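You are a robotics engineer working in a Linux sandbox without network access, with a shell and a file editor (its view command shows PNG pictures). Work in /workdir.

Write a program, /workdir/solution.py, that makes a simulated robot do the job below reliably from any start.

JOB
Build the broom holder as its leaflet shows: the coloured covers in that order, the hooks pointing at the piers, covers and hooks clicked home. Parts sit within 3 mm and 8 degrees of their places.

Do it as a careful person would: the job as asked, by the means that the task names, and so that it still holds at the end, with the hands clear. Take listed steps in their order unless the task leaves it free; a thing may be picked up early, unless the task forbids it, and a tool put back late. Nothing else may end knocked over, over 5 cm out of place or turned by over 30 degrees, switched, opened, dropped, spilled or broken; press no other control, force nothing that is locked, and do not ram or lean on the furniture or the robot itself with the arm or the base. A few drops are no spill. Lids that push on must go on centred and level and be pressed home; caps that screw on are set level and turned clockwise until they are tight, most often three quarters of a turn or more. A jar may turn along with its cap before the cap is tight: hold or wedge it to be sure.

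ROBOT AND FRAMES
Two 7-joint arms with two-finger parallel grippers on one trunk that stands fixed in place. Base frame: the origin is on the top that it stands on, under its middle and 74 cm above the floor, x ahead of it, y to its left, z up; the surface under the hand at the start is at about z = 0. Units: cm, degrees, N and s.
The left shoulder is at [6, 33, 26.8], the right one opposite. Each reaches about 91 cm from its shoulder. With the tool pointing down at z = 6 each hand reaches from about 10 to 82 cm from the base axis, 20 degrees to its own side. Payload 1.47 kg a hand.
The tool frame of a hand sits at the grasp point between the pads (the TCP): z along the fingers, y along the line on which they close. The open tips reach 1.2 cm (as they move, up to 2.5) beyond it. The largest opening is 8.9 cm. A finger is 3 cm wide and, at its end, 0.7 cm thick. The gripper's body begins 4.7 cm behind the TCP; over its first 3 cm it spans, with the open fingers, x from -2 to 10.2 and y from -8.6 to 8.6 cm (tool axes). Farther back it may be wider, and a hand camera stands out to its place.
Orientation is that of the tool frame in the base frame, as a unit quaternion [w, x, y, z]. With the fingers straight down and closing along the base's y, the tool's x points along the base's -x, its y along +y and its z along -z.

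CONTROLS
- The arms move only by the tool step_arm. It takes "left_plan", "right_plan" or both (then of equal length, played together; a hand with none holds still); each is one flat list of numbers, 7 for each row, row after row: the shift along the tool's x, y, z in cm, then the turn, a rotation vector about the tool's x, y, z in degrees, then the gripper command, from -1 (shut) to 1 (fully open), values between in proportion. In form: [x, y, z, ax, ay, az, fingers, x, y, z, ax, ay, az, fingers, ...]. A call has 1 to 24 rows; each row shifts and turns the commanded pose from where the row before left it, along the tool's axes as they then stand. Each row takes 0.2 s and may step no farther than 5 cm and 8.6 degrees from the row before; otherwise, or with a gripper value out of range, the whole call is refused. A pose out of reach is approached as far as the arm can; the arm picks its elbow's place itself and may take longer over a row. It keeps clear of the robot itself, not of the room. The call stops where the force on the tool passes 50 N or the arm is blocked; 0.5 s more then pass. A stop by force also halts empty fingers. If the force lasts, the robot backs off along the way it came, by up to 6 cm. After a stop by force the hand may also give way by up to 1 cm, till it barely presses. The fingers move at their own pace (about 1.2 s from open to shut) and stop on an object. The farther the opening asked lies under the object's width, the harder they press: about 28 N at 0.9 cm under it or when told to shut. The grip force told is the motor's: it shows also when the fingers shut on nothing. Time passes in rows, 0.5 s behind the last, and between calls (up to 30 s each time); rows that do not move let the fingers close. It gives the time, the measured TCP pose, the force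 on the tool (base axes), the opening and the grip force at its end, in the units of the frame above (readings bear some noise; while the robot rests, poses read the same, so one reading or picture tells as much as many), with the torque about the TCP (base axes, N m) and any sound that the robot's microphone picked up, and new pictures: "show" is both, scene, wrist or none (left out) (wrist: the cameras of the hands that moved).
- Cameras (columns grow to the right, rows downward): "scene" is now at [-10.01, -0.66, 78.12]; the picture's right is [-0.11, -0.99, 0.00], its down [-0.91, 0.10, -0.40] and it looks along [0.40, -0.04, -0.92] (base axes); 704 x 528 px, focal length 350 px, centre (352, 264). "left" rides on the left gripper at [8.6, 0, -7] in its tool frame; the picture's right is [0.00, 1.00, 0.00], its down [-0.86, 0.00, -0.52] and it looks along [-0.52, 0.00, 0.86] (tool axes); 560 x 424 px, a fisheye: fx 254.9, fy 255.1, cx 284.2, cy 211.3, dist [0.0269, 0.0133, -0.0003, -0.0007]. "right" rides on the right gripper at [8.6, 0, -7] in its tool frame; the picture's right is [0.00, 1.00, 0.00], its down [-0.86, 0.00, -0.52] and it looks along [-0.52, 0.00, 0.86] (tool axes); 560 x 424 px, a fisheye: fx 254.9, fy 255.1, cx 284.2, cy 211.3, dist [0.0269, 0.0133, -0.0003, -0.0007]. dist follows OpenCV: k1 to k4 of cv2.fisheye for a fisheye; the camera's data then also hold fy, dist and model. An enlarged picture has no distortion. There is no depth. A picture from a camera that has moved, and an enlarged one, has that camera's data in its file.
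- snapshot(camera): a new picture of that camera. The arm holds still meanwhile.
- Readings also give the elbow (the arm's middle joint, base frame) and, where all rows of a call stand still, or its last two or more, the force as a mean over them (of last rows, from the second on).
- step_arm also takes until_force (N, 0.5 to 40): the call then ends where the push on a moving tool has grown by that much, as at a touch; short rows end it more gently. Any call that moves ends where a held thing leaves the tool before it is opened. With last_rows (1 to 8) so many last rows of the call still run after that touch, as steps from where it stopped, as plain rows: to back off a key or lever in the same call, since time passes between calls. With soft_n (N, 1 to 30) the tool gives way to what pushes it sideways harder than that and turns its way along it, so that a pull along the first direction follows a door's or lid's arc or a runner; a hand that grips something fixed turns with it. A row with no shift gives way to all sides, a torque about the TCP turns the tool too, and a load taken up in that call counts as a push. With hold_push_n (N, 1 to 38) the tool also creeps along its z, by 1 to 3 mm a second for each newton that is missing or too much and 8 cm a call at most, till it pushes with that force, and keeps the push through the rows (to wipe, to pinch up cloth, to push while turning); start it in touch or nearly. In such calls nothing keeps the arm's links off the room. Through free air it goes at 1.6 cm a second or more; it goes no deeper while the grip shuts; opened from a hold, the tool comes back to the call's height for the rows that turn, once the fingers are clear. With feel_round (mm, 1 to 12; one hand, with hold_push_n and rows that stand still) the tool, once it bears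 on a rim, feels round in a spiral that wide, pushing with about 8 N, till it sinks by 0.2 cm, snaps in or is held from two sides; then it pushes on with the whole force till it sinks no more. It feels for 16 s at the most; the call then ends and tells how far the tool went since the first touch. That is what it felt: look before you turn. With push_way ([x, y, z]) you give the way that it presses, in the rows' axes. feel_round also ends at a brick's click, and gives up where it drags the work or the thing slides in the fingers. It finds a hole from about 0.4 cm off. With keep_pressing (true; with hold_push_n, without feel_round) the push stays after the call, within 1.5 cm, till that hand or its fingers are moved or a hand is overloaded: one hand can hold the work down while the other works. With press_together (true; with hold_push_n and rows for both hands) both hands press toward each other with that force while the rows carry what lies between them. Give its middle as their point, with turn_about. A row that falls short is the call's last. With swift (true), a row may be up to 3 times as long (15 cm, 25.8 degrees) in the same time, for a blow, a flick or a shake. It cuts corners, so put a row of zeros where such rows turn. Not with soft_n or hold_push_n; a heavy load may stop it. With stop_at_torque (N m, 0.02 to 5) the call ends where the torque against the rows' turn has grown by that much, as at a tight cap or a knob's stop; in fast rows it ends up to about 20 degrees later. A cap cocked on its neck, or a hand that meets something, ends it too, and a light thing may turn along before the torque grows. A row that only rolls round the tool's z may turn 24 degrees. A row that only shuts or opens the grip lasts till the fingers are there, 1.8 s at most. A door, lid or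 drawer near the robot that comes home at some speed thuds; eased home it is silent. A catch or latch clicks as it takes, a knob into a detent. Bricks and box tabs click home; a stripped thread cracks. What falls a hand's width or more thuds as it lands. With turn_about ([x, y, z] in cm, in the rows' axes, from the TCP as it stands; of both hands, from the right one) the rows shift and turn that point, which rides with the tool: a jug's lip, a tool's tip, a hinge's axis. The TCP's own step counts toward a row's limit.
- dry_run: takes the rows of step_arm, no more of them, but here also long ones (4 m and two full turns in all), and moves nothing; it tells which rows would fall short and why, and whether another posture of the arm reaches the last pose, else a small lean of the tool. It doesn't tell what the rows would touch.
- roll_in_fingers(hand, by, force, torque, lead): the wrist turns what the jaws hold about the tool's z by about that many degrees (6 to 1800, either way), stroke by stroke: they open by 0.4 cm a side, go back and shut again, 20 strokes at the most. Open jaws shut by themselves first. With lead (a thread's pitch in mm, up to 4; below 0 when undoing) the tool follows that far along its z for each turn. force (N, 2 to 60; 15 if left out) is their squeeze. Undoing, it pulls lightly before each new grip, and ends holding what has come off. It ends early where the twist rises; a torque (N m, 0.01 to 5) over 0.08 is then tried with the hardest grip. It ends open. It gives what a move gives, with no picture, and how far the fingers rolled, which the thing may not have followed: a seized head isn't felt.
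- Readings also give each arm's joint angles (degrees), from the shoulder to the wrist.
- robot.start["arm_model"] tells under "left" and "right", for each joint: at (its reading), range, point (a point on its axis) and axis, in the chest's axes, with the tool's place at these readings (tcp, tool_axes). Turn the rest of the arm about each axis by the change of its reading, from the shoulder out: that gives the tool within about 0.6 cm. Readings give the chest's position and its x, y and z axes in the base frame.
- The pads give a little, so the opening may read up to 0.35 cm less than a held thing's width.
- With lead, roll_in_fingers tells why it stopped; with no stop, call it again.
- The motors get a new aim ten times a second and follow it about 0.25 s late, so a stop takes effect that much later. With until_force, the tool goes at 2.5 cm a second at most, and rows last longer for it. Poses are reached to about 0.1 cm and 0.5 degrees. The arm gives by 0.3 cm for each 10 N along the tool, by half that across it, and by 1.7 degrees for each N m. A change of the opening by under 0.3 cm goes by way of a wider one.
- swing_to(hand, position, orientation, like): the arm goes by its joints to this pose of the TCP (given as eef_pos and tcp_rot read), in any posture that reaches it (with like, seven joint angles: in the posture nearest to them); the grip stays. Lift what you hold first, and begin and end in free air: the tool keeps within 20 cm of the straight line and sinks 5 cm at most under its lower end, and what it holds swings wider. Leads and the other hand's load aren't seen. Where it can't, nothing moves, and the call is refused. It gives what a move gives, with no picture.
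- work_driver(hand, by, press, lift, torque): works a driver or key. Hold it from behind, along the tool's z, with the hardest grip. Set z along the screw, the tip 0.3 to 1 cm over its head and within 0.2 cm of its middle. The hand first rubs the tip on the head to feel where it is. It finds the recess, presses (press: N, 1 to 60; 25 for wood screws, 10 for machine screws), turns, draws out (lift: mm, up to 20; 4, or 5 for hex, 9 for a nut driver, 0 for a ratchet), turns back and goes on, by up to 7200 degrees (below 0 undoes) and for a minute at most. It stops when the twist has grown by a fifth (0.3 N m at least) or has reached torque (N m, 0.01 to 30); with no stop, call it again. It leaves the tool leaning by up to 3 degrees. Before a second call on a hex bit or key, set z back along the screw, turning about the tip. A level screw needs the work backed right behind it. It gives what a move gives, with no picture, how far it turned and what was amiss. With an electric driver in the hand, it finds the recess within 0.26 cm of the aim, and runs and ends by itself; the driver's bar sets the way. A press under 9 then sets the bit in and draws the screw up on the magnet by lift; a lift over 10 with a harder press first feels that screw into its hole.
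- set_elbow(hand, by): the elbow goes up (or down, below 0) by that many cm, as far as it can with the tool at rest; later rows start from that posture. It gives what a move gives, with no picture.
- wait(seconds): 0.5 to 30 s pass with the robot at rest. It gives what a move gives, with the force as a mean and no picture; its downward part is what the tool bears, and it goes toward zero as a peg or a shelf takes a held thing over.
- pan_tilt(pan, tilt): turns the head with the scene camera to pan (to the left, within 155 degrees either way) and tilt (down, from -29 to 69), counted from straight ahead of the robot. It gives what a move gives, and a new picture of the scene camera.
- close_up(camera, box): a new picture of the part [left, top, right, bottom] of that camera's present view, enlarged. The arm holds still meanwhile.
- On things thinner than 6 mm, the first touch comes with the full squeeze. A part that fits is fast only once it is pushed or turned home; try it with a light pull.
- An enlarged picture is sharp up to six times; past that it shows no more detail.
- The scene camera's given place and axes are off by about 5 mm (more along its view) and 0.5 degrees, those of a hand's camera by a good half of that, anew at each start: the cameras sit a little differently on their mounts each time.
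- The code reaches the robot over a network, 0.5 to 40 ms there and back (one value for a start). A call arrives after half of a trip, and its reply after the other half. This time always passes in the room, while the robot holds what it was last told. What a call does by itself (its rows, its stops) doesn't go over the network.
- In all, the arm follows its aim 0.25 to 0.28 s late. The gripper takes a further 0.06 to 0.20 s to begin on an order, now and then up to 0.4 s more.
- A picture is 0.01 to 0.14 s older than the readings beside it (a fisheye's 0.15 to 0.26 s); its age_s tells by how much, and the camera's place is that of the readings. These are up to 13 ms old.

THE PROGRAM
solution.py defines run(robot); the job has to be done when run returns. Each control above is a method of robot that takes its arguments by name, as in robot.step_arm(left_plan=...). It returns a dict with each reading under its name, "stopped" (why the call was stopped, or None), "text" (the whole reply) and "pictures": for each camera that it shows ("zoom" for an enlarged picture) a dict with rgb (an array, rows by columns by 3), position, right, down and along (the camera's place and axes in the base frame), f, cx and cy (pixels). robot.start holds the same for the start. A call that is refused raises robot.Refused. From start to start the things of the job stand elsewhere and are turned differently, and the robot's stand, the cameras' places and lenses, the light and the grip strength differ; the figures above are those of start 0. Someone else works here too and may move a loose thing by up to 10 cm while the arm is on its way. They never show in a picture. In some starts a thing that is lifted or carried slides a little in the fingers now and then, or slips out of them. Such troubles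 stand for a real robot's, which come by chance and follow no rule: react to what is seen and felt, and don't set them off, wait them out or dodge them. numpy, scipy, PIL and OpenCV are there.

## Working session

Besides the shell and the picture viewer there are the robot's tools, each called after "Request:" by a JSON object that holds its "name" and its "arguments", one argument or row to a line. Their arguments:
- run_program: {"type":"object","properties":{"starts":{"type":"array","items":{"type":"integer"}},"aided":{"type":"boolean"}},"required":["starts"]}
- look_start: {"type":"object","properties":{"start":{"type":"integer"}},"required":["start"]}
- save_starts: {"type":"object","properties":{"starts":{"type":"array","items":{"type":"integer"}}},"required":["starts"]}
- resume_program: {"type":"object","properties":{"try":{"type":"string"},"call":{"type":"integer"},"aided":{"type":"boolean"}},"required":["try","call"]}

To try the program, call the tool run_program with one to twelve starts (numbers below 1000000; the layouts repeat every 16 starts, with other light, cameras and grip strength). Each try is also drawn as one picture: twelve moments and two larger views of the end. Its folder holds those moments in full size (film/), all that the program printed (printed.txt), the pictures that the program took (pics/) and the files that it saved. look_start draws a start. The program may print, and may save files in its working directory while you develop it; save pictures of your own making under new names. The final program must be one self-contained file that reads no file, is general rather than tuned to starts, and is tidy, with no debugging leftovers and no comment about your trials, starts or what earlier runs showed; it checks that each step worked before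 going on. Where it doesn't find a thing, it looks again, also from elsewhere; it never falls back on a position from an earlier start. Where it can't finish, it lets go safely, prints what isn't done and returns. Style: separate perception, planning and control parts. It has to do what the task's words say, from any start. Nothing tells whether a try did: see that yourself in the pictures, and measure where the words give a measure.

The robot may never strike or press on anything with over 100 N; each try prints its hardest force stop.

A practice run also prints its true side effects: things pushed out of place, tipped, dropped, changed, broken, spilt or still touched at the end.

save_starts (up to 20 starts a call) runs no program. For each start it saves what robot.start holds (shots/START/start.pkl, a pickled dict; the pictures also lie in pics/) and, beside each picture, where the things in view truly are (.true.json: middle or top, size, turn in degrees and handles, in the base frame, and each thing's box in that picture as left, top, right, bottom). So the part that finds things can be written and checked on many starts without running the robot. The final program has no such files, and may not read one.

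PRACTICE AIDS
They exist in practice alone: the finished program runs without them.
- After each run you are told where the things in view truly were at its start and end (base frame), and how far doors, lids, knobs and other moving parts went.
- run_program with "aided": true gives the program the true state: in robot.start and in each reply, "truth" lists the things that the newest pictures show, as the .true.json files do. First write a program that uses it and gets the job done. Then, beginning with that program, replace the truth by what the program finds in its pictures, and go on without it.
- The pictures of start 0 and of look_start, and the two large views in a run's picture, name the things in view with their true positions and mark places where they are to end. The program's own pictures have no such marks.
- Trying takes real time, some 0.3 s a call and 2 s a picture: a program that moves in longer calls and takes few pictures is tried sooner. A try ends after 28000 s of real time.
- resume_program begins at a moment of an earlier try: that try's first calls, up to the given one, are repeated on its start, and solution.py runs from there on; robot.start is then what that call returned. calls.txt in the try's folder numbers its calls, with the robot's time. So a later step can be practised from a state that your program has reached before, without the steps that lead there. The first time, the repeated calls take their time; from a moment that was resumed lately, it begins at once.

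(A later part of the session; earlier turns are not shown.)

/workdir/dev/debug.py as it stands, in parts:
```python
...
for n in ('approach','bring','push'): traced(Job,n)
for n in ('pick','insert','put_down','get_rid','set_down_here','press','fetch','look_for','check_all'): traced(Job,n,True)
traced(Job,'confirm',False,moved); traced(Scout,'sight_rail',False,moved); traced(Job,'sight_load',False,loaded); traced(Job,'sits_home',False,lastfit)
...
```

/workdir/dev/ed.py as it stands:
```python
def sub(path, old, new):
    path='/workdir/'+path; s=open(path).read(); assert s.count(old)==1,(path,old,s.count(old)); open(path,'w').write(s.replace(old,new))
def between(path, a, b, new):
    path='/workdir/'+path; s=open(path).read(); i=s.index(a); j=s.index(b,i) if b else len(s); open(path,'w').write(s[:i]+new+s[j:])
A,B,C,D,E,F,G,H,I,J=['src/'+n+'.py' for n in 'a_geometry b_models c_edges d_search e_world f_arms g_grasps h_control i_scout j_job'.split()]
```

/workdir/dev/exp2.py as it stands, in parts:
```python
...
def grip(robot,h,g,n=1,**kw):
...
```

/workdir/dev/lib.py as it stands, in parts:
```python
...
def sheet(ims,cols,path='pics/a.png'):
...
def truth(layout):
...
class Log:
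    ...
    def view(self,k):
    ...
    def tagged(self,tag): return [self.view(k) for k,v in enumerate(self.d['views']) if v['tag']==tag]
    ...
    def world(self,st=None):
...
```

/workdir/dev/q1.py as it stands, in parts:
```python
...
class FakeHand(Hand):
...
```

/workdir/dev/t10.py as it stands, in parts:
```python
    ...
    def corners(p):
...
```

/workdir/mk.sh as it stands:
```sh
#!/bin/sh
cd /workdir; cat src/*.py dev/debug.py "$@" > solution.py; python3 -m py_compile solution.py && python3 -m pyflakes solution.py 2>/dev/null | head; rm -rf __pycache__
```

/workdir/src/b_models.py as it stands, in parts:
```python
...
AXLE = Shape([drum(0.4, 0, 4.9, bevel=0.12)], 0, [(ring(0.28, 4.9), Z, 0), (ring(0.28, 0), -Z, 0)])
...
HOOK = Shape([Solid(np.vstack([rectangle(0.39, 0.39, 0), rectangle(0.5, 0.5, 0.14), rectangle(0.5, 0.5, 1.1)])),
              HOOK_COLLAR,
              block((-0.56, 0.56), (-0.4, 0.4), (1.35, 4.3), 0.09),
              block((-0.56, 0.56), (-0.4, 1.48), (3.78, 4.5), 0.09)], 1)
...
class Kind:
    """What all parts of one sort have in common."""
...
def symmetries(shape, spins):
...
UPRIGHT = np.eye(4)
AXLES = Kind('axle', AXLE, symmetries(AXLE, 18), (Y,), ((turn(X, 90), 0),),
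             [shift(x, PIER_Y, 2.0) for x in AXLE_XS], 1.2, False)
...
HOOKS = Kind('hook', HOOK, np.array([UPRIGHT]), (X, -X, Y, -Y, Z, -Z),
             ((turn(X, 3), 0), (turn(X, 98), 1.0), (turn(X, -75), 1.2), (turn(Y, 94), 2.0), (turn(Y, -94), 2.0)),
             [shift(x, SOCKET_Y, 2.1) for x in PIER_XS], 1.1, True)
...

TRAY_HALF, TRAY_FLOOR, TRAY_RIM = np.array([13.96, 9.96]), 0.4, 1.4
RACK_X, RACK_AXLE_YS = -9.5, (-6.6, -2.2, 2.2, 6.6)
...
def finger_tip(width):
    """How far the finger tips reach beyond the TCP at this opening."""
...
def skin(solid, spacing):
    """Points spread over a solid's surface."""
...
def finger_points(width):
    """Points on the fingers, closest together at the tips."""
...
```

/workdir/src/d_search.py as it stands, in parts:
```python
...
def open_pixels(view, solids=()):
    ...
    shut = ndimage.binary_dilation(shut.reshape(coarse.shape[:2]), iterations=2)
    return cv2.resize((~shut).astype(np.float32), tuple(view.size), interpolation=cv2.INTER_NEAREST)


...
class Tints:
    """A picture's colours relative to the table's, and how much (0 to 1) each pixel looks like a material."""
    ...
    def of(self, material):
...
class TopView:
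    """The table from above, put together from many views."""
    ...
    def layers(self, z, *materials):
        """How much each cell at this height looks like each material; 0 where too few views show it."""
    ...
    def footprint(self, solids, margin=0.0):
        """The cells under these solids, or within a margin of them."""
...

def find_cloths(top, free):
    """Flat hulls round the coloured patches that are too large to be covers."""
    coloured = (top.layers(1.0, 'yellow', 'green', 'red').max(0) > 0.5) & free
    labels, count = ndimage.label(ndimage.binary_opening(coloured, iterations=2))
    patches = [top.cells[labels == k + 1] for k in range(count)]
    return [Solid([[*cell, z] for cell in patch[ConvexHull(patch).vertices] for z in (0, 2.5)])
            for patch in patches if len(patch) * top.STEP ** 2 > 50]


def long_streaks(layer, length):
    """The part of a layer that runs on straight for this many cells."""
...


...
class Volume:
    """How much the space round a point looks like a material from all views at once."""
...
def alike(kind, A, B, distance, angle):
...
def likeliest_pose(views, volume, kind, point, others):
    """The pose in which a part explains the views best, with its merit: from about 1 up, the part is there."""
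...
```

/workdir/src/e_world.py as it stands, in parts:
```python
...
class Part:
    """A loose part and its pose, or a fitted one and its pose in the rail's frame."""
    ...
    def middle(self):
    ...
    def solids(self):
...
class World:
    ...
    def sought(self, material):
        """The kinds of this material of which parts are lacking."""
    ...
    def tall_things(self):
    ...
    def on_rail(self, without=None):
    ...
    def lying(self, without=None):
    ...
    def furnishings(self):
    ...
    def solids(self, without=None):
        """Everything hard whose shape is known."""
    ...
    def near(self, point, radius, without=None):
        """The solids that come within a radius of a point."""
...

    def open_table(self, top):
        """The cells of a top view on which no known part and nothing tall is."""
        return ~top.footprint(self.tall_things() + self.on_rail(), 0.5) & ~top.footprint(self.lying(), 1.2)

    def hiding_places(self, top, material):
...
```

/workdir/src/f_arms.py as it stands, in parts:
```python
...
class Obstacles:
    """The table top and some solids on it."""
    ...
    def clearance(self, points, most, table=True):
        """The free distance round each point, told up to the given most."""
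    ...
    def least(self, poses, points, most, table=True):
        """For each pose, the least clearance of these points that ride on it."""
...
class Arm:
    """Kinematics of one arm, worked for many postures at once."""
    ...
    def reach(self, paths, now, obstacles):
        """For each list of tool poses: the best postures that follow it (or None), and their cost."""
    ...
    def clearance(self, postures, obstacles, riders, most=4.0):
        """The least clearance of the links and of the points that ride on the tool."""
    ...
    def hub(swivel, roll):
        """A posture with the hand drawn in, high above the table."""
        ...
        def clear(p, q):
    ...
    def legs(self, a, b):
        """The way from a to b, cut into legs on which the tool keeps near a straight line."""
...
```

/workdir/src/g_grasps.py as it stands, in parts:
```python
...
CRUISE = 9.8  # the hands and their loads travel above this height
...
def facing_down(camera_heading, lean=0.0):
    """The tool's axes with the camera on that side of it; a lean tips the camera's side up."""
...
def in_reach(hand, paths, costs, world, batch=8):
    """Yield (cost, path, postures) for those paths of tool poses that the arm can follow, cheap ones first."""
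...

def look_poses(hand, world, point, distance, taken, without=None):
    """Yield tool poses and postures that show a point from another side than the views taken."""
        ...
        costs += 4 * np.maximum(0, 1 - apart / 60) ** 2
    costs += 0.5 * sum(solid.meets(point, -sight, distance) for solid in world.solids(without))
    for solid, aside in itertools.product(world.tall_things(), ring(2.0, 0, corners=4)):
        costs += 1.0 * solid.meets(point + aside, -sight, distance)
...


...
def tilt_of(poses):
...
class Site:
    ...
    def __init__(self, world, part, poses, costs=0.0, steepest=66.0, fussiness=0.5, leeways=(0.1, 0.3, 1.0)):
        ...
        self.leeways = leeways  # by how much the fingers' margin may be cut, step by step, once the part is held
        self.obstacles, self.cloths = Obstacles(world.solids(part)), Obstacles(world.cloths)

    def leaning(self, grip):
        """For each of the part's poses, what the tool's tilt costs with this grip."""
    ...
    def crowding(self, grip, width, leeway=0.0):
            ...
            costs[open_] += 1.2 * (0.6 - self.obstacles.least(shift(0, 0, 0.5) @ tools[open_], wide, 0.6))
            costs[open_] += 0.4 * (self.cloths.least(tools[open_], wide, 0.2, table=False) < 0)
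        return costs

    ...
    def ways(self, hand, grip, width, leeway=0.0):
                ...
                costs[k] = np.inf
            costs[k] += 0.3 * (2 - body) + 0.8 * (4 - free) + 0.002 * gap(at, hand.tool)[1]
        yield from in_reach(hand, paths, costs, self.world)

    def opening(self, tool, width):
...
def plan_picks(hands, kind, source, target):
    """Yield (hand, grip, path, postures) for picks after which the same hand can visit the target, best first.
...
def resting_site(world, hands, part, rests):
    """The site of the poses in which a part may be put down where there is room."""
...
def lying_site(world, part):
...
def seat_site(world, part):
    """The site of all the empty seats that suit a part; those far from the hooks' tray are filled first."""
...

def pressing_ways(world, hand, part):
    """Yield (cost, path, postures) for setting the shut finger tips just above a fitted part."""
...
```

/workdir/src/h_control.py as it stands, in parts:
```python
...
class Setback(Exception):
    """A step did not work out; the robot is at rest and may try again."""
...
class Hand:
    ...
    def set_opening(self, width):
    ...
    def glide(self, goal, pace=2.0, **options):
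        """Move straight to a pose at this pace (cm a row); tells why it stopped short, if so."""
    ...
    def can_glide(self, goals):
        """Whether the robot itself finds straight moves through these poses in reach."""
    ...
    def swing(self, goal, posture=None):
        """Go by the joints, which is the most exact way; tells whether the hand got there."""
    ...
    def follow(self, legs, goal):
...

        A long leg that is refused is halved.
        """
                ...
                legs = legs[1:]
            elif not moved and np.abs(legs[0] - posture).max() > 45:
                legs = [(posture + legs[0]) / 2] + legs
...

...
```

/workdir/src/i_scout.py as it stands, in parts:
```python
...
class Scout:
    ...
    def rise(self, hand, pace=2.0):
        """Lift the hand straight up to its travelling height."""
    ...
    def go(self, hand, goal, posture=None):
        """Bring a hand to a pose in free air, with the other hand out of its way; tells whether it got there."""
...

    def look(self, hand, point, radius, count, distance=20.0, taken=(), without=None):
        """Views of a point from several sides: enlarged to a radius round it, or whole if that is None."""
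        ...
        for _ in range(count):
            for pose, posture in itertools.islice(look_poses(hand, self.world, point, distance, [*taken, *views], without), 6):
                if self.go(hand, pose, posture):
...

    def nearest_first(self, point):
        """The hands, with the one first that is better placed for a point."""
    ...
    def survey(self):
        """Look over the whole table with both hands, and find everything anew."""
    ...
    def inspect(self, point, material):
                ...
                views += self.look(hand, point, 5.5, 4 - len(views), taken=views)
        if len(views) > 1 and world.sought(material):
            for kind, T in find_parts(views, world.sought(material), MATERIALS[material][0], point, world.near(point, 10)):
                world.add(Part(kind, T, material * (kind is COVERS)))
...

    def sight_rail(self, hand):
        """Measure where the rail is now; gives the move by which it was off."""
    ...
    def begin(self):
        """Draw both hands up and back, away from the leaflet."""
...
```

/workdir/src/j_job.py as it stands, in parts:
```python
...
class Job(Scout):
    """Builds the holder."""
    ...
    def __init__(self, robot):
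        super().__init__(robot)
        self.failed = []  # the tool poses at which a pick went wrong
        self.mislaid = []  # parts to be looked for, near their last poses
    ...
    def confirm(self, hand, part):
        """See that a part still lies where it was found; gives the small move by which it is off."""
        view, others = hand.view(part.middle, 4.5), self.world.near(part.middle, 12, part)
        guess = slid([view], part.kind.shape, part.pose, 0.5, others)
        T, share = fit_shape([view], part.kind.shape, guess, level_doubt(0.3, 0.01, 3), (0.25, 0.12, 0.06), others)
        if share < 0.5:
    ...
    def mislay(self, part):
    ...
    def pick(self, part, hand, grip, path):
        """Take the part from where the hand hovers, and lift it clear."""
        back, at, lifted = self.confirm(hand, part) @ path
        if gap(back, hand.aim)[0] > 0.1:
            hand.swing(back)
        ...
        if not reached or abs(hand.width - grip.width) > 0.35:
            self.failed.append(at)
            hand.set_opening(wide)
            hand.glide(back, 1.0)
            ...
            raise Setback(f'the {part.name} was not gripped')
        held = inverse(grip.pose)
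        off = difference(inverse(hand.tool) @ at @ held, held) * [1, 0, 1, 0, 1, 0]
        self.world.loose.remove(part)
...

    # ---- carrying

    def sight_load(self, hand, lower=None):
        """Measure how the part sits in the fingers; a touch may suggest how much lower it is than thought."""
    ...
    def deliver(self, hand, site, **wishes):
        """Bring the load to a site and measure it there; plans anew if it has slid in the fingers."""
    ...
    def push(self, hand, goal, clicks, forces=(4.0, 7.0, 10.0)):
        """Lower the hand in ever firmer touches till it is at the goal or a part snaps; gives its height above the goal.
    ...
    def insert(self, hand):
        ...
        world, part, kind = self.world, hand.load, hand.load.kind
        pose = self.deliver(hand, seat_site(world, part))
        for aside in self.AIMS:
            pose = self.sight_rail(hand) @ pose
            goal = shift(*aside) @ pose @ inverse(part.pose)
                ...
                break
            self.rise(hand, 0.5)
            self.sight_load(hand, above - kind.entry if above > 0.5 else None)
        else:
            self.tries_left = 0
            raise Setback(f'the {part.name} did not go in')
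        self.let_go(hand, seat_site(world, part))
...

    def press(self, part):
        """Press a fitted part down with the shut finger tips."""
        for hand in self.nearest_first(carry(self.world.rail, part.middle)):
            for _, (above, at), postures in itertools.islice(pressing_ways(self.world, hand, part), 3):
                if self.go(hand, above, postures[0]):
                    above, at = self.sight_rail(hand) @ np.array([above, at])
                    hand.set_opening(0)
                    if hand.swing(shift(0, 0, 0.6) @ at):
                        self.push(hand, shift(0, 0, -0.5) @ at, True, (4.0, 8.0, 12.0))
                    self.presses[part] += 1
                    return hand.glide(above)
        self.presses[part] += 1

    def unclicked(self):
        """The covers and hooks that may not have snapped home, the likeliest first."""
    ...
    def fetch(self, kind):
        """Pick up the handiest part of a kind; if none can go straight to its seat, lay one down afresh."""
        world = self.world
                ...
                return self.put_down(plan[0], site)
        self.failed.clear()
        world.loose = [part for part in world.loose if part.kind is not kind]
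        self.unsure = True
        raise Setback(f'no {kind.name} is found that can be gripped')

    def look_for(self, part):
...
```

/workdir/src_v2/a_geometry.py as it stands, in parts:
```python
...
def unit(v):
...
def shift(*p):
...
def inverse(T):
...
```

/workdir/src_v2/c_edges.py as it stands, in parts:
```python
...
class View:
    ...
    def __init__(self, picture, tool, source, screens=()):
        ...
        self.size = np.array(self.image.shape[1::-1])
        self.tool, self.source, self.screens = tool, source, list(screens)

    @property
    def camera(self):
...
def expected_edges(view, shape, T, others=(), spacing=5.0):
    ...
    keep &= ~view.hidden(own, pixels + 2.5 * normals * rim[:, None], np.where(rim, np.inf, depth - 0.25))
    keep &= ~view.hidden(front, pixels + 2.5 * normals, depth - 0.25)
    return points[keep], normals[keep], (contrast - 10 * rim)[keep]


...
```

Request:
{"name": "resume_program", "arguments": {
  "try": "020_start234",
  "call": 439,
  "aided": true
}}

```text
start 234: the program ran to its end; ended at 751 s after 28 calls; force stops 0; side effects: br hook2 is still touched; picture: runs/022_start234/film.png
truly, at the start (base frame, cm): holder rail middle [32.2, 0.1, 3.5], turned 19.0 degrees; steel axle middle [30.4, 41.6, 2.9], turned -91.0 degrees; rubber roller middle [22.9, 16.1, 1.4], turned -91.0 degrees; steel axle middle [30.4, 37.2, 2.9], turned -91.0 degrees; rubber roller middle [47.6, 17.9, 1.4], turned 138.0 degrees; steel axle middle [30.3, 32.8, 2.9], turned -91.0 degrees; rubber roller middle [50.4, 28.4, 1.8], turned -100.0 degrees; steel axle middle [30.3, 28.4, 2.9], turned -91.0 degrees; rubber roller middle [17.2, 28.8, 1.4], turned -64.0 degrees; red cover middle [46.8,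 -34.2, 1.0], turned 48.0 degrees; yellow cover middle [47.1, -14.8, 0.6], turned -167.0 degrees; green cover middle [40.3, -35.7, 1.0], turned -90.0 degrees; blue cover middle [40.3, -27.3, 1.0], turned -90.0 degrees; cloth hook middle [31.1, -14.6, 2.3], turned -168.0 degrees; cloth hook middle [17.9, -21.9, 2.3], turned 74.0 degrees; cloth hook middle [19.3, -27.4, 2.3], turned -105.0 degrees
truly, at the end (base frame, cm): holder rail middle [32.2, 0.2, 3.5], turned 19.0 degrees; steel axle middle [44.0, 5.8, 4.5], turned -151.0 degrees; rubber roller middle [21.3, -2.1, 4.6], turned -76.0 degrees; steel axle middle [36.5, 3.2, 4.5], turned -85.0 degrees; rubber roller middle [28.9, 0.6, 4.6], turned 41.0 degrees; steel axle middle [28.9, 0.5, 4.5], turned -90.0 degrees; rubber roller middle [44.0, 5.8, 4.6], turned -81.0 degrees; steel axle middle [21.3, -2.1, 4.5], turned -89.0 degrees; rubber roller middle [36.5, 3.2, 4.6], turned -26.0 degrees; red cover middle [22.7, -1.6, 6.6], turned 19.0 degrees; yellow cover middle [30.3, 1.0, 6.6], turned -161.0 degrees; green cover middle [37.9, 3.7, 6.6], turned 19.0 degrees; blue cover middle [45.4, 6.3, 6.6], turned 19.0 degrees; cloth hook middle [48.2, 3.0, 4.4], turned 19.0 degrees; cloth hook middle [40.6, 0.3, 4.4], turned 19.0 degrees; cloth hook middle [40.0, -33.0, 25.4], turned -90.0 degrees
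  92.  -5. -58.] [ 49. -20.  33.] tilt 63 w 1.2
ok [ 41. -34. -18. 147.  76.   8. -49.] [ 41. -34. -18. 147.  77.   7. -49.] [ 50. -18.  37.] tilt 66 w 1.2
ok [ 33. -33. -14. 145.  61.  21. -39.] [ 34. -33. -15. 145.  61.  20. -39.] [ 50. -17.  38.] tilt 62 w 1.2
ok [ 24. -31. -11. 142.  46.  34. -29.] [ 26. -32. -12. 142.  45.  33. -29.] [ 49. -17.  36.] tilt 52 w 1.2
ok [ 16. -30.  -7. 139.  31.  47. -19.] [ 17. -30.  -8. 139.  30.  47. -18.] [ 47. -20.  33.] tilt 37 w 1.2
ok [  8. -28.  -4. 137.  15.  60. -10.] [  8. -28.  -4. 137.  15.  60. -10.] [ 44. -25.  30.] tilt 20 w 1.2
ok [  0. -27.   0. 134.   0.  73.   0.] [  1. -27.  -1. 134.  -0.  73.   0.] [ 40. -33.  28.] tilt 0 w 1.2
back
ok [  8. -28.  -4. 137.  15.  60. -10.] [  8. -28.  -4. 136.  15.  60. -10.] [ 44. -25.  30.] tilt 20 w 1.2
ok [ 16. -30.  -7. 139.  31.  47. -19.] [ 16. -30.  -7. 140.  31.  47. -20.] [ 47. -20.  33.] tilt 37 w 1.2
ok [ 24. -31. -11. 142.  46.  34. -29.] [ 24. -32. -10. 142.  47.  34. -30.] [ 49. -17.  36.] tilt 52 w 1.2
ok [ 33. -33. -14. 145.  61.  21. -39.] [ 31. -33. -13. 145.  62.  21. -40.] [ 50. -17.  38.] tilt 62 w 1.2
ok [ 41. -34. -18. 147.  76.   8. -49.] [ 40. -34. -17. 147.  77.   8. -49.] [ 50. -18.  37.] tilt 66 w 1.2
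ok [ 49. -36. -21. 150.  92.  -6. -58.] [ 48. -36. -21. 150.  92.  -5. -59.] [ 49. -20.  33.] tilt 63 w 1.2
ok [ 57. -37. -25. 153. 107. -19. -68.] [ 58. -38. -25. 153. 106. -19. -67.] [ 45. -22.  27.] tilt 54 w 1.2
ok [ 65. -39. -29. 155. 122. -32. -78.] [ 65. -39. -28. 156. 122. -32. -77.] [ 39. -24.  21.] tilt 39 w 1.2
ok [ 73. -40. -32. 158. 137. -45. -87.] [ 74. -40. -32. 158. 137. -45. -87.] [ 30. -26.  16.] tilt 21 w 1.2
ok [ 82. -42. -36. 161. 153. -58. -97.] [ 82. -41. -36. 161. 153. -58. -97.] [ 19. -27.  15.] tilt 0 w 1.2
halves
NO [ 41. -34. -18. 147.  76.   8. -49.] [ 82. -41. -36. 161. 153. -58. -97.] [ 50. -18.  37.] tilt 66 w 1.2
NO [  0. -27.   0. 134.   0.  73.   0.] [ 82. -41. -36. 161. 153. -58. -97.] [ 40. -33.  28.] tilt 0 w 1.2
NO [ 41. -34. -18. 147.  76.   8. -49.] [ 82. -41. -36. 161. 153. -58. -97.] [ 50. -18.  37.] tilt 66 w 1.2
ok [ 82. -42. -36. 161. 153. -58. -97.] [ 81. -42. -36. 161. 153. -58. -97.] [ 19. -27.  15.] tilt 0 w 1.2
whole
NO [  0. -27.   0. 134.   0.  73.   0.] [ 81. -42. -36. 161. 153. -58. -97.] [ 40. -33.  28.] tilt 0 w 1.2
ok [ 82. -42. -36. 161. 153. -58. -97.] [ 81. -42. -36. 161. 153. -58. -97.] [ 19. -27.  15.] tilt 0 w 1.2
without like
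[ 110.4  -41.1  -75.   109.3  140.4  -84.8 -136. ]
```

```bash
cd /workdir; cat dev/q1.py; cat > dev/f1.py <<'E'
exec(open('/workdir/dev/lib.py').read())
L=Log('020_start234'); arm=Arm(L.d['start'],'right'); w=L.world()
ob=Obstacles(w.fixtures)
base=arm.seeds.copy()
fold=np.array([[s,-85,-s,170,-s,92,r] for r in (-120,0,120) for s in (30,-30)],float)
for name,seeds in (('now',base),('noflip',base[base[:,5]>0]),('fold',np.vstack([base[base[:,5]>0],fold]))):
    arm.seeds=seeds; print(name)
    for p in ((19.2,-27.4),(17.9,-21.9),(16,-25),(14,-23),(22,-33),(24,-30)):
        paths=[[shift(*p,z)@facing_down(h) for z in (12,4.8,14.6)] for h in (0,90,180,270)]
        best,c=arm.reach(paths,arm.hub(0,0),ob)
        k=np.argmin(c); print('  ',p,c.round(1),None if best[k] is None else best[k][[1,2]].round().tolist())
E
timeout 500 python3 dev/f1.py
```

```text
exec(open('/workdir/dev/lib.py').read())
class FakeHand(Hand):
    def __init__(self,start,name):
        self.name=name; self.arm=Arm(start,name); self.side=np.sign(self.arm.foot[1]); self.load=None
        self.q=np.array([-self.side*20.,-15,0,125,0,70,0]); self.w=8.9
    posture=property(lambda s:s.q); tool=property(lambda s:s.arm.forward(s.q[None])[2][0]); width=property(lambda s:s.w)
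if __name__=='__main__':
  for run,n in (('014_start225',53),('014_start226',63)):
    L=Log(run); e=L.events[n]; w=L.world(e['before']); h=FakeHand(L.d['start'],'left')
    print(h.arm.limits.T)
    v=L.tagged(L.events[n-1]['tag'])[0]; print(v.tool, e['load'])
    h.load=Part(ROLLERS,e['load'][0][1]); h.w=3.3
    for c,p,q in in_reach(h,[[v.tool]],[0.0],w): print(c,q); h.q=q[0]
    site=seat_site(w,h.load)
    for width in (3.1,3.2,3.3,3.4):
        print(width,np.isfinite(site.crowding(inverse(h.load.pose),width)).sum(),[ (round(c,2),q[2].round()) for c,p,q in itertools.islice(site.ways(h,inverse(h.load.pose),width),2)])
now
   (19.2, -27.4) [2.4 2.4 2.3 2.3] [[86.0, -21.0, -48.0, 167.0, 149.0, -31.0, -23.0], [80.0, -40.0, -35.0, 160.0, 154.0, -57.0, -23.0]]
   (17.9, -21.9) [2.4 2.7 2.3 2.3] [[107.0, -15.0, -53.0, 162.0, 155.0, -29.0, -12.0], [97.0, -34.0, -37.0, 157.0, 156.0, -55.0, -9.0]]
   (16, -25) [2.9 2.8 2.8 2.8] [[100.0, -24.0, -44.0, 170.0, 148.0, -32.0, -3.0], [96.0, -45.0, -33.0, 163.0, 154.0, -59.0, -4.0]]
   (14, -23) [2.9 3.5 2.9 2.8] [[112.0, -24.0, -43.0, 170.0, 148.0, -32.0, 9.0], [108.0, -45.0, -32.0, 163.0, 154.0, -59.0, 8.0]]
   (22, -33) [2.3 2.3 2.2 2.2] [[62.0, -15.0, -51.0, 163.0, 155.0, -29.0, 34.0], [54.0, -35.0, -36.0, 157.0, 156.0, -55.0, 37.0]]
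   (24, -30) [2.5 2.5 2.4 2.4] [[85.0, -13.0, -65.0, 158.0, 156.0, -29.0, -49.0], [66.0, -30.0, -41.0, 153.0, 156.0, -53.0, -45.0]]
noflip
   (19.2, -27.4) [inf inf inf inf] None
   (17.9, -21.9) [inf inf inf inf] None
   (16, -25) [inf inf inf inf] None
   (14, -23) [inf inf inf inf] None
   (22, -33) [inf inf inf inf] None
   (24, -30) [inf inf inf inf] None
fold
   (19.2, -27.4) [inf inf inf inf] None
   (17.9, -21.9) [inf inf inf inf] None
   (16, -25) [inf inf inf inf] None
   (14, -23) [inf inf inf inf] None
   (22, -33) [inf inf inf inf] None
   (24, -30) [inf inf inf inf] None
```

```bash
cd /workdir; cat > dev/k1.py <<'E'
exec(open('/workdir/dev/lib.py').read())
ims=[]
for run in sys.argv[1:]:
    L=Log(run); w=L.world(); vs=[v for v in L.tagged('survey0') if v.point is None][:12]
    top=TopView(vs,w.tall_things()); t=time.time()
    free=w.open_table(top)&~top.footprint(w.furnishings())
    shows=[np.maximum(t_.of('yellow'),t_.of('green')) for t_ in top.tints]
    height=np.zeros(top.SIZE)
    for z in np.arange(0.25,7,0.5):
        pts=np.dstack([top.cells,np.full(top.SIZE,z)]).astype(np.float32); yes=np.zeros(top.SIZE); no=np.zeros(top.SIZE)
        for t_,s in zip(top.tints,shows):
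            px=t_.view.project(pts); wt=lookup(t_.open,px)*t_.view.inside(px); v=lookup(s,px)
            yes+=wt*v; no+=wt*(1-v)
        height[(yes>1.5)&(no<0.9)]=z+0.25
    print(time.time()-t,height.max())
    im=cv2.applyColorMap((height/7*255).astype(np.uint8),cv2.COLORMAP_JET)
    for c in w.cloths:
        cv2.polylines(im,[cv2.convexHull(np.round((c.corners[:,:2]-top.CORNER)/top.STEP).astype(np.int32)[:,::-1].copy())],True,(255,255,255))
    for p in w.loose: cv2.circle(im,tuple(np.round((p.middle[:2]-top.CORNER)/top.STEP).astype(int)[::-1].tolist()),4,(255,255,255))
    ims.append(cv2.resize(im[::-1,::-1],None,fx=1.4,fy=1.4))
sheet(ims,2)
E
timeout 550 python3 dev/k1.py 020_start231 020_start232 020_start233 020_start234; python3 - <<'E'
exec(open('/workdir/dev/lib.py').read())
for k in range(16):
    print(k,[(t['name'],t['centre'],t['size']) for t in truth(k) if 'cloth' in t['name'] and 'hook' not in t['name']])
E
```

```text
5.8169403076171875 7.0
5.039009094238281 7.0
4.959412097930908 7.0
4.860760688781738 7.0
0 []
1 []
2 []
3 []
4 []
5 []
6 []
7 []
8 []
9 []
10 []
11 []
12 []
13 []
14 []
15 []
```

View /workdir/pics/a.png

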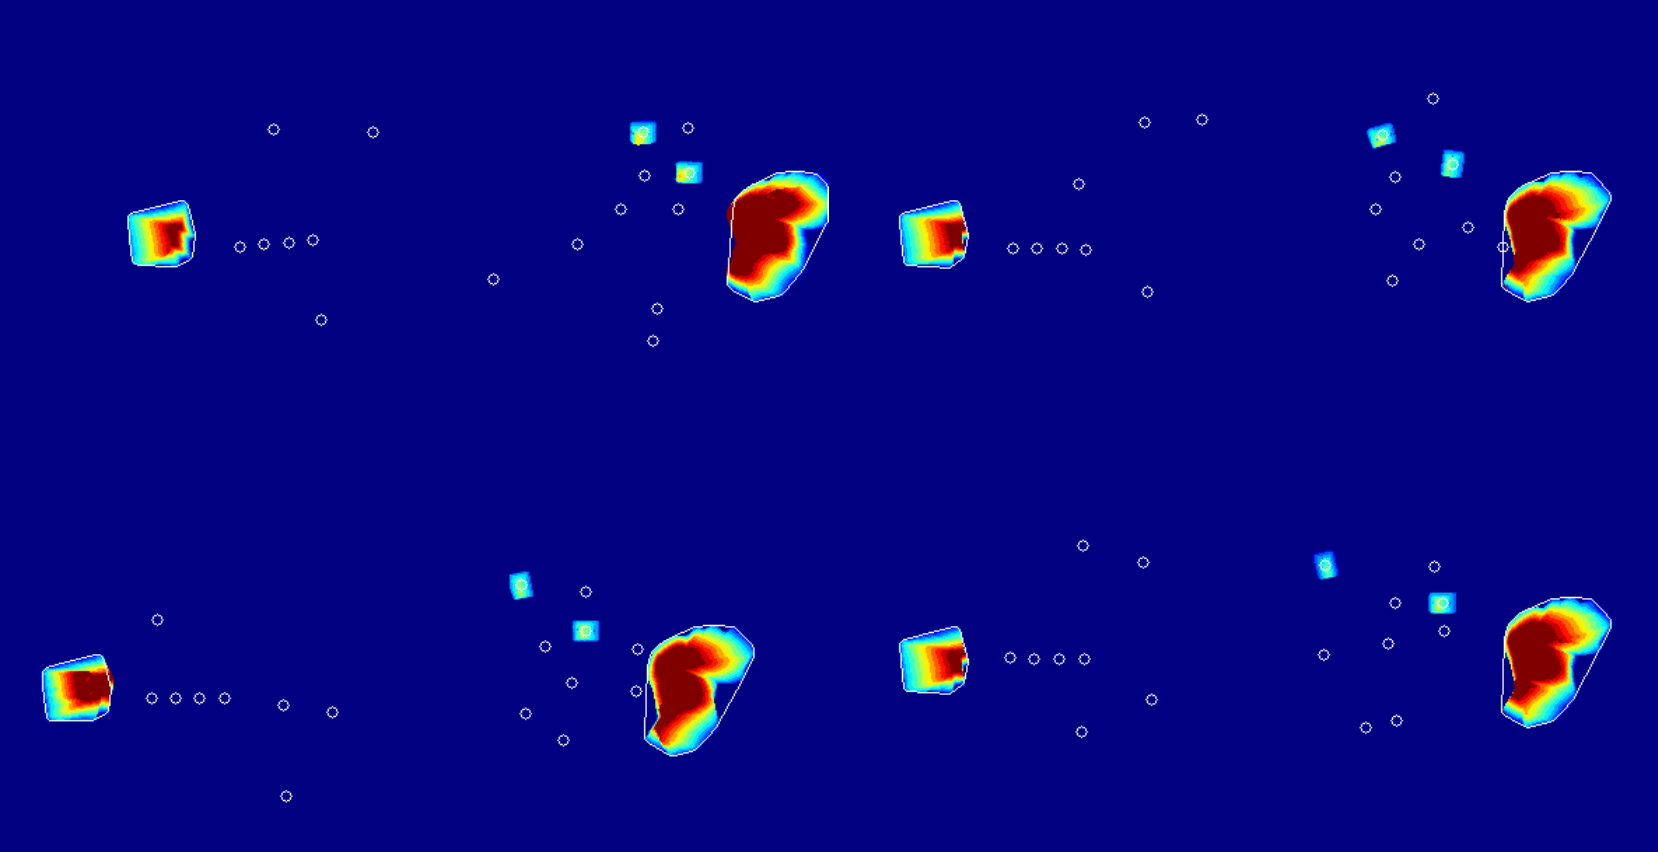

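```bash
cd /workdir; rm -rf src_v3; cp -r src src_v3; python3 - <<'E'
exec(open('/workdir/dev/ed.py').read())
# finer legs
sub(H,"np.abs(legs[0] - posture).max() > 45:","np.abs(legs[0] - posture).max() > 15:")
sub(H,"A long leg that is refused is halved.","A leg that is refused is halved, since a hand with a load is only allowed short ones.")
# veil
sub(C,"""        self.tool, self.source, self.screens = tool, source, list(screens)
""","""        self.tool, self.source, self.screens = tool, source, list(screens)
        self.veil = np.zeros(self.image.shape[:2], np.float32)  # the pixels behind which anything may be
""")
sub(C,"""    keep &= ~view.hidden(front, pixels + 2.5 * normals, depth - 0.25)
""","""    keep &= ~view.hidden(front, pixels + 2.5 * normals, depth - 0.25)
    keep &= ndimage.map_coordinates(view.veil, (pixels - 4 * normals).T[::-1], order=0) < 0.5
""")
sub(D,"""    return cv2.resize((~shut).astype(np.float32), tuple(view.size), interpolation=cv2.INTER_NEAREST)
""","""    return cv2.resize((~shut).astype(np.float32), tuple(view.size), interpolation=cv2.INTER_NEAREST) * (1 - view.veil)
""")
sub(D,"""def find_cloths(top, free):
    \"\"\"Flat hulls round the coloured patches that are too large to be covers.\"\"\"
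    coloured = (top.layers(1.0, 'yellow', 'green', 'red').max(0) > 0.5) & free""","""def find_cloths(top, free):
    \"\"\"Hulls round the coloured patches that are too large to be covers.\"\"\"
    coloured = (top.layers(1.0, *CLOTH_COLOURS).max(0) > 0.5) & free""")
sub(D,"for z in (0, 2.5)])","for z in (-9, CLOTH_Z)])")
sub(D,"""def long_streaks(""","""def veil_cloth(view):
    \"\"\"Leave out what a view shows of a cloth, which may hang over a part.\"\"\"
    tints = Tints(view)
    view.veil = (np.max([tints.of(colour) for colour in CLOTH_COLOURS], 0) > 0.5).astype(np.float32)


def long_streaks(""")
sub(B,"""TRAY_HALF, TRAY_FLOOR""","""CLOTH_COLOURS, CLOTH_Z = ('red', 'yellow', 'green'), 5.0
TRAY_HALF, TRAY_FLOOR""")
sub(E,"""    def open_table(self, top):
        \"\"\"The cells of a top view on which no known part and nothing tall is.\"\"\"
        return ~top.footprint(self.tall_things() + self.on_rail(), 0.5) & ~top.footprint(self.lying(), 1.2)
""","""    def in_cloth(self, points):
        \"\"\"How deep the points lie in a cloth's hull; below 0, how far from it, up to 6 cm.\"\"\"
        return -Obstacles(self.cloths).clearance(points, 6.0, table=False)

    def behind_cloth(self, point, eyes):
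        \"\"\"For each of the eyes, how much (0 to 1) a cloth is in the way of its sight of a point.\"\"\"
        return (self.in_cloth(point + np.arange(1, 5)[:, None, None] * unit(eyes - point)) > 0).mean(0)

    def allow_for_cloth(self, views, point, material):
        if material not in CLOTH_COLOURS and self.in_cloth(point) > -5:
            for view in views:
                veil_cloth(view)

    def open_table(self, top):
        \"\"\"The cells of a top view in front of the robot on which no known part and nothing tall is.\"\"\"
        taken = top.footprint(self.tall_things() + self.lying(), 1.2) | top.footprint(self.on_rail(), 0.5)
        return ~taken & (top.cells[..., 0] > 2)
""")
sub(G,"""    costs += 0.5 * sum(solid.meets(point, -sight, distance) for solid in world.solids(without))
""","""    costs += 0.5 * sum(solid.meets(point, -sight, distance) for solid in world.solids())
    costs += 2.0 * world.behind_cloth(point, point - sight)
""")
sub(G,"def look_poses(hand, world, point, distance, taken, without=None):","def look_poses(hand, world, point, distance, taken):")
sub(I,"distance=20.0, taken=(), without=None):","distance=20.0, taken=()):")
sub(I,"[*taken, *views], without), 6)","[*taken, *views]), 6)")
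sub(G,"""        self.obstacles, self.cloths = Obstacles(world.solids(part)), Obstacles(world.cloths)
""","""        self.obstacles, self.cloths = Obstacles(world.solids(part)), Obstacles(world.cloths)
        self.middles = (self.poses @ [*self.shape.middle, 1])[:, :3]
""")
sub(G,"""            costs[open_] += 0.4 * (self.cloths.least(tools[open_], wide, 0.2, table=False) < 0)
""","""            deep = -self.cloths.least(tools[open_], wide, 0.0, table=False)
            costs[open_] += np.where(deep > 1.5 + np.maximum(self.world.in_cloth(self.middles[open_]), 0), np.inf, 0.5 * deep)
""")
sub(G,"""            costs[k] += 0.3 * (2 - body) + 0.8 * (4 - free) + 0.002 * gap(at, hand.tool)[1]
""","""            costs[k] += 0.3 * (2 - body) + 0.8 * (4 - free) + 0.002 * gap(at, hand.tool)[1]
            costs[k] += 2.0 * self.world.behind_cloth(self.middles[k], (back @ hand.camera.mount)[:3, 3])[0]
""")
between(G,"def pressing_ways(",None,'''def way_out(world, part):
    """The level shift that takes a lying part to where it has most room."""
    floor = world.floor(part.middle)
    around = Obstacles(solid for solid in world.solids(part) + world.cloths if solid.corners[:, 2].max() > floor + 0.2)
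    outline = np.vstack([skin(solid, 0.5) for solid in part.solids]) * [1, 1, 0] + Z * (floor + 0.2)
    return max(ring(3.0, 0), key=lambda move: sum(around.clearance(outline + share * move, 3.0, False).min() / share
                                                  for share in (0.2, 0.5, 1.0)))


def touching_ways(world, hand, part, move):
    """Yield (cost, path, postures) for setting the shut finger tips just above a part, and moving them on from there."""
    top = np.append(part.middle[:2], carry(part.pose, part.kind.shape.corners)[:, 2].max() + 0.4)
    tools = np.array([shift(*top) @ facing_down(h, lean) @ shift(0, 0, -finger_tip(0)) for h in range(0, 360, 30) for lean in (0, -15)])
    paths = [[shift(0, 0, CRUISE + 1 - top[2]) @ tool, tool, shift(*move) @ tool] for tool in tools]
    free = np.min([Obstacles(world.solids()).least(T @ tools, finger_points(0), 0.3) for T in (np.eye(4), shift(*move))], 0)
    costs = 0.03 * tilt_of(tools) - 5 * free + [0.004 * gap(tool, hand.tool)[1] for tool in tools]
    yield from in_reach(hand, paths, costs, world)
''')
sub(I,"""        if len(views) > 1 and world.sought(material):
""","""        world.allow_for_cloth(views, point, material)
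        if len(views) > 1 and world.sought(material):
""")
sub(J,"""        guess = slid([view], part.kind.shape, part.pose, 0.5, others)
""","""        self.world.allow_for_cloth([view], part.middle, part.material)
        guess = slid([view], part.kind.shape, part.pose, 0.5, others)
""")
sub(J,"""        back, at, lifted = self.confirm(hand, part) @ path
""","""        self.failed.append(path[1])
        back, at, lifted = self.confirm(hand, part) @ path
""")
sub(J,"""            self.failed.append(at)
""","")
sub(J,"""        held = inverse(grip.pose)
""","""        self.failed.pop()
        held = inverse(grip.pose)
""")
sub(J,"# the tool poses at which a pick went wrong","# the tool poses of the picks that have not worked")
sub(J,"""    # ---- carrying
""",'''    def poise(self, part, move=(0, 0, 0)):
        """Bring a hand over a part that its shut finger tips are to touch; gives the hand and its path, if there is one."""
        for hand in self.nearest_first(part.middle):
            for _, path, postures in itertools.islice(touching_ways(self.world, hand, part, move), 3):
                if self.go(hand, path[0], postures[0]) and hand.can_glide(path[1:]):
                    return hand, path
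        return None, None

    def drag(self, part):
        """Draw a part that lies hemmed in into the open, with the shut finger tips on top of it."""
        move = way_out(self.world, part)
        hand, path = self.poise(part, move)
        if hand:
            at = self.confirm(hand, part) @ path[1]
            hand.set_opening(0)
            if not hand.glide(at, 0.5, until_force=4.0) and hand.glide(shift(0, 0, -1.6) @ at, 0.15, until_force=2.0):
                hand.glide(shift(*move) @ hand.aim, 0.2, hold_push_n=4.0)
                hand.aim, part.pose = hand.tool, shift(*move) @ part.pose
            self.rise(hand, 1.0)
            self.mislay(part)
            raise Setback(f'the {part.name} lay too tight to be gripped')

    # ---- carrying
''')
between(J,"    def press(self, part):","    def unclicked(",'''    def press(self, part):
        """Press a fitted part down with the shut finger tips."""
        hand, path = self.poise(Part(part.kind, self.world.rail @ part.pose))
        if hand:
            above, at, _ = self.sight_rail(hand) @ np.array(path)
            hand.set_opening(0)
            if hand.swing(shift(0, 0, 0.6) @ at):
                self.push(hand, shift(0, 0, -0.5) @ at, True, (4.0, 8.0, 12.0))
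            hand.glide(above)
        self.presses[part] += 1

''')
sub(J,"""        self.failed.clear()
""","""        self.failed.clear()
        for part in parts:
            if np.ptp(carry(part.pose, kind.shape.corners)[:, 2]) < 2.4:
                self.drag(part)
""")
sub(J,"if none can go straight to its seat, lay one down afresh.","if none can go straight to its seat, lay one down afresh or make room.")
sub(J,"""            self.rise(hand, 0.5)
            self.sight_load(hand, above - kind.entry if above > 0.5 else None)
""","""            self.rise(hand, 0.5)
            self.sight_load(hand, above - kind.entry if above > 0.5 else None)
            if not alike(kind, held, part.pose, 0.8, 10):
                raise Setback(f'the {part.name} slid in the fingers')
""")
sub(J,"""        pose = self.deliver(hand, seat_site(world, part))
""","""        pose = self.deliver(hand, seat_site(world, part))
        held = part.pose
""")
sub(B,"AXLES = Kind('axle', AXLE, symmetries(AXLE, 18), (Y,),","AXLES = Kind('axle', AXLE, symmetries(AXLE, 18), (Y, Z),")
E
python3 dev/names.py
cat > dev/k2.py <<'E'
exec(open('/workdir/dev/q1.py').read().split("if __name__")[0])
L=Log('020_start232')
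def taller(w): w.cloths=[Solid([[x,y,z] for x,y,_ in c.corners for z in (-9,5)]) for c in w.cloths]; return w
for tag in ('inspect186','inspect188','inspect193','inspect200','inspect202','inspect211'):
    e=next(e for e in L.events if e['tag']==tag); w=taller(L.world(e['before'])); vs=L.tagged(tag); p=vs[0].point
    for veil in (0,1):
        if veil: w.allow_for_cloth(vs,p,'black')
        vol=Volume(vs,'dark',p,w.near(p,10)); m,T=likeliest_pose(vs,vol,HOOKS,p,w.near(p,10))
        print(tag,veil,round(m,2),None if T is None else (carry(T,HOOK.middle),T[:3,2],T[:3,1]))
e=next(e for e in L.events if e['tag']=='approach195'); w=taller(L.world(e['before'])); part=w.loose[0]
hands=[FakeHand(L.d['start'],n) for n in ('right','left')]
for h in hands: h.camera=type('C',(),dict(mount=L.d['hands'][h.name]['mount']))
print(part.middle,w.in_cloth(part.middle))
for name,site in (('seat',seat_site(w,part)),('up',resting_site(w,hands,part,HOOKS.rests[:1])),('other',resting_site(w,hands,part,HOOKS.rests[1:]))):
    t=time.time()
    for h,g,path,q in itertools.islice(plan_picks(hands,HOOKS,lying_site(w,part),site),3):
        print(name,h.name,g.width,round(g.cost,2),path[1][:3,3],path[1][:3,2],'cam',(path[0]@h.camera.mount)[:3,3],w.behind_cloth(part.middle,(path[0]@h.camera.mount)[:3,3]))
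    print(name,time.time()-t)
print(way_out(w,part))
L=Log('020_start233'); w=taller(L.world()); p=next(p for p in w.loose if p.colour=='yellow'); print(way_out(w,p), w.trays[1][:3,3],p.middle)
E
timeout 560 python3 dev/k2.py
```

```text
undefined set()
unused {'SOCKET_Y', 'PIER_Y', 'run'}
unused methods []
longest line 136 lines 2294
inspect186 0 0.89 (array([ 27.729, -46.54 ,   1.021]), array([ 0.048, -0.99 , -0.132]), array([ 0.015, -0.132,  0.991]))
inspect186 1 1.25 (array([ 27.726, -46.541,   1.022]), array([ 0.05 , -0.99 , -0.132]), array([ 0.01 , -0.132,  0.991]))
inspect188 0 0.91 (array([ 27.736, -46.531,   1.005]), array([ 0.048, -0.988, -0.144]), array([ 0.032, -0.142,  0.989]))
inspect188 1 1.27 (array([ 27.749, -46.531,   1.041]), array([ 0.056, -0.989, -0.14 ]), array([-0.  , -0.14,  0.99]))
inspect193 0 0.94 (array([ 27.719, -46.53 ,   0.993]), array([ 0.055, -0.988, -0.147]), array([ 0.007, -0.147,  0.989]))
inspect193 1 1.28 (array([ 27.72 , -46.53 ,   0.998]), array([ 0.057, -0.988, -0.143]), array([-0.004, -0.143,  0.99 ]))
inspect200 0 0.83 (array([ 27.772, -46.521,   1.072]), array([ 0.079, -0.991, -0.103]), array([-0.016, -0.105,  0.994]))
inspect200 1 1.18 (array([ 27.756, -46.52 ,   1.05 ]), array([ 0.067, -0.99 , -0.125]), array([-0.001, -0.126,  0.992]))
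inspect202 0 0.8 (array([ 27.73 , -46.521,   0.94 ]), array([ 0.033, -0.985, -0.167]), array([ 0.141, -0.161,  0.977]))
inspect202 1 1.29 (array([ 27.743, -46.532,   1.033]), array([ 0.06 , -0.989, -0.139]), array([-0.002, -0.139,  0.99 ]))
inspect211 0 0.93 (array([ 27.72 , -46.529,   1.007]), array([ 0.058, -0.988, -0.143]), array([-0.002, -0.144,  0.99 ]))
inspect211 1 1.26 (array([ 27.722, -46.53 ,   1.013]), array([ 0.06 , -0.988, -0.141]), array([-0.013, -0.142,  0.99 ]))
[ 27.719 -46.53    0.993] 0.029795176926143085
seat 3.466758966445923
up 0.4249889850616455
other right 1.6 1.08 [ 27.614 -44.683   2.833] [-0.007  0.147 -0.989] cam [ 27.11  -38.894  20.168] [0.]
other right 1.6 1.26 [ 27.64  -45.142   3.066] [-0.021  0.397 -0.917] cam [ 27.409 -44.318  21.978] [0.]
other right 1.6 1.05 [ 27.622 -44.817   2.779] [ 0.008 -0.114 -0.993] cam [ 26.882 -34.749  17.994] [0.]
other 9.95608925819397
[0. 3. 0.]
[-1.5   -2.598  0.   ] [ 32.809 -26.541  -0.002] [ 43.408 -19.198   0.95 ]
```

```bash
cd /workdir; sed -i "s/for n in ('pick','insert'/for n in ('drag','pick','insert'/" dev/debug.py; cat > dev/exp9.py <<'E'
def build(self):
    self.begin(); self.survey()
    p=next(p for p in self.world.loose if p.colour=='yellow'); print(p.middle, self.world.trays[1][:3,3])
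    try: self.drag(p)
    except Setback as e: print(e)
    self.look_for(self.mislaid.pop())
    p=next(p for p in self.world.loose if p.colour=='yellow'); print(p.middle)
    self.survey(); print(self.world.trays[1][:3,3])
Job.build=build
E
./mk.sh dev/exp9.py
```

```text
(no output)
```

Request:
{"name": "run_program", "arguments": {
  "starts": [233],
  "aided": true
}}

```text
start 233: the program ran to its end; ended at 354 s after 203 calls; force stops 0; side effects: none; picture: runs/023_start233/film.png
truly, at the start (base frame, cm): holder rail middle [33.9, 6.3, 3.5], turned -81.0 degrees; steel axle middle [23.4, 46.9, 2.9], turned -91.0 degrees; rubber roller middle [20.9, 14.6, 1.4], turned 164.0 degrees; steel axle middle [23.3, 42.5, 2.9], turned -91.0 degrees; rubber roller middle [5.8, 22.8, 1.4], turned 125.0 degrees; steel axle middle [23.2, 38.1, 2.9], turned -91.0 degrees; rubber roller middle [22.1, 23.3, 1.4], turned -90.0 degrees; steel axle middle [23.1, 33.7, 2.9], turned -91.0 degrees; rubber roller middle [37.3, 45.6, 1.8], turned 71.0 degrees; red cover middle [42.3, -30.7, 1.0], turned -90.0 degrees; yellow cover middle [43.4, -19.2, 1.0], turned 12.0 degrees; green cover middle [35.3, -30.7, 1.0], turned -90.0 degrees; blue cover middle [32.5, -23.5, 1.0], turned -145.0 degrees; cloth hook middle [20.6, -20.0, 2.7], turned -124.0 degrees; cloth hook middle [15.7, -26.8, 0.7], turned 47.0 degrees; cloth hook middle [24.5, -39.8, 2.3], turned 64.0 degrees
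truly, at the end (base frame, cm): holder rail middle [33.9, 6.3, 3.5], turned -81.0 degrees; steel axle middle [23.4, 46.9, 2.9], turned -91.0 degrees; rubber roller middle [20.9, 14.6, 1.4], turned 164.0 degrees; steel axle middle [23.3, 42.5, 2.9], turned -91.0 degrees; rubber roller middle [5.8, 22.8, 1.4], turned 125.0 degrees; steel axle middle [23.2, 38.1, 2.9], turned -91.0 degrees; rubber roller middle [22.1, 23.3, 1.4], turned -90.0 degrees; steel axle middle [23.1, 33.7, 2.9], turned -91.0 degrees; rubber roller middle [37.3, 45.6, 1.8], turned 71.0 degrees; red cover middle [42.3, -30.7, 1.0], turned -90.0 degrees; yellow cover middle [41.9, -21.6, 1.0], turned 12.0 degrees; green cover middle [35.3, -30.7, 1.0], turned -90.0 degrees; blue cover middle [32.5, -23.5, 1.0], turned -145.0 degrees; cloth hook middle [20.6, -20.0, 2.7], turned -124.0 degrees; cloth hook middle [15.7, -26.8, 0.7], turned 47.0 degrees; cloth hook middle [24.5, -39.8, 2.3], turned 64.0 degrees
[ 43.42 -19.16   0.95] [ 32.82 -26.51  -0.  ]
the yellow cover lay too tight to be gripped
[ 41.88 -21.61   0.9 ]
[ 32.8  -26.53  -0.  ]
Not done: 4 of the axles are not fitted.
Not done: 4 of the rollers are not fitted.
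Not done: 4 of the covers are not fitted.
Not done: 5 of the hooks are not fitted.
```

```bash
cd /workdir; d=$(ls -d runs/*_start233 | tail -1); cat $d/printed.txt; sed -n '/drag#/,$p' $d/trace.txt | cut -c1-200
```

```text
[ 43.42 -19.16   0.95] [ 32.82 -26.51  -0.  ]
the yellow cover lay too tight to be gripped
[ 41.88 -21.61   0.9 ]
[ 32.8  -26.53  -0.  ]
Not done: 4 of the axles are not fitted.
Not done: 4 of the rollers are not fitted.
Not done: 4 of the covers are not fitted.
Not done: 5 of the hooks are not fitted.
[ 216 c136 v40] drag#6 yellow cover@[ 43.4 -19.2   1. ]
[ 222 c141 v41]  confirm#7 right yellow cover@[ 43.4 -19.2   1. ] -> d[-0.05 -0.03  0.28] share 0.95
[ 225 c144 v41]      touch step_arm 2.0 [ 43.45 -19.28   3.93] F [0.3, 0.2, 0.4]
[ 230 c146 v41]  drag#6 SETBACK the yellow cover lay too tight to be gripped [0.95]
[ 230 c146 v41] look_for#8 yellow cover@[ 41.9 -21.8   1. ]
[ 249 c161 v45]  inspect#9 [ 41.86 -21.79   0.95] yellow -> yellow cover@[ 41.9 -21.6   0.9][1.0] best 0.72
[ 249 c161 v45] survey#10 
[ 300 c201 v57] survey#10 -> rail [33.84  6.33 -0.  ] -81.3 ['red', 'yellow', 'green', 'blue'] {'axle': 4, 'roller': 4, 'cover': 4, 'hook': 5}
[ 307 c203 v57] END clicks 0 fitted 0 t 354.5
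```

```bash
cd /workdir; python3 - <<'E'
exec(open('/workdir/dev/ed.py').read())
sub(E,"""        \"\"\"The cells of a top view in front of the robot on which no known part and nothing tall is.\"\"\"
""","""        \"\"\"The cells of a top view, away from its rear edge, on which no known part and nothing tall is.\"\"\"
""")
sub(E,"(top.cells[..., 0] > 2)","(top.cells[..., 0] > top.CORNER[0] + 2)")
E
./mk.sh
```

```text
(no output)
```

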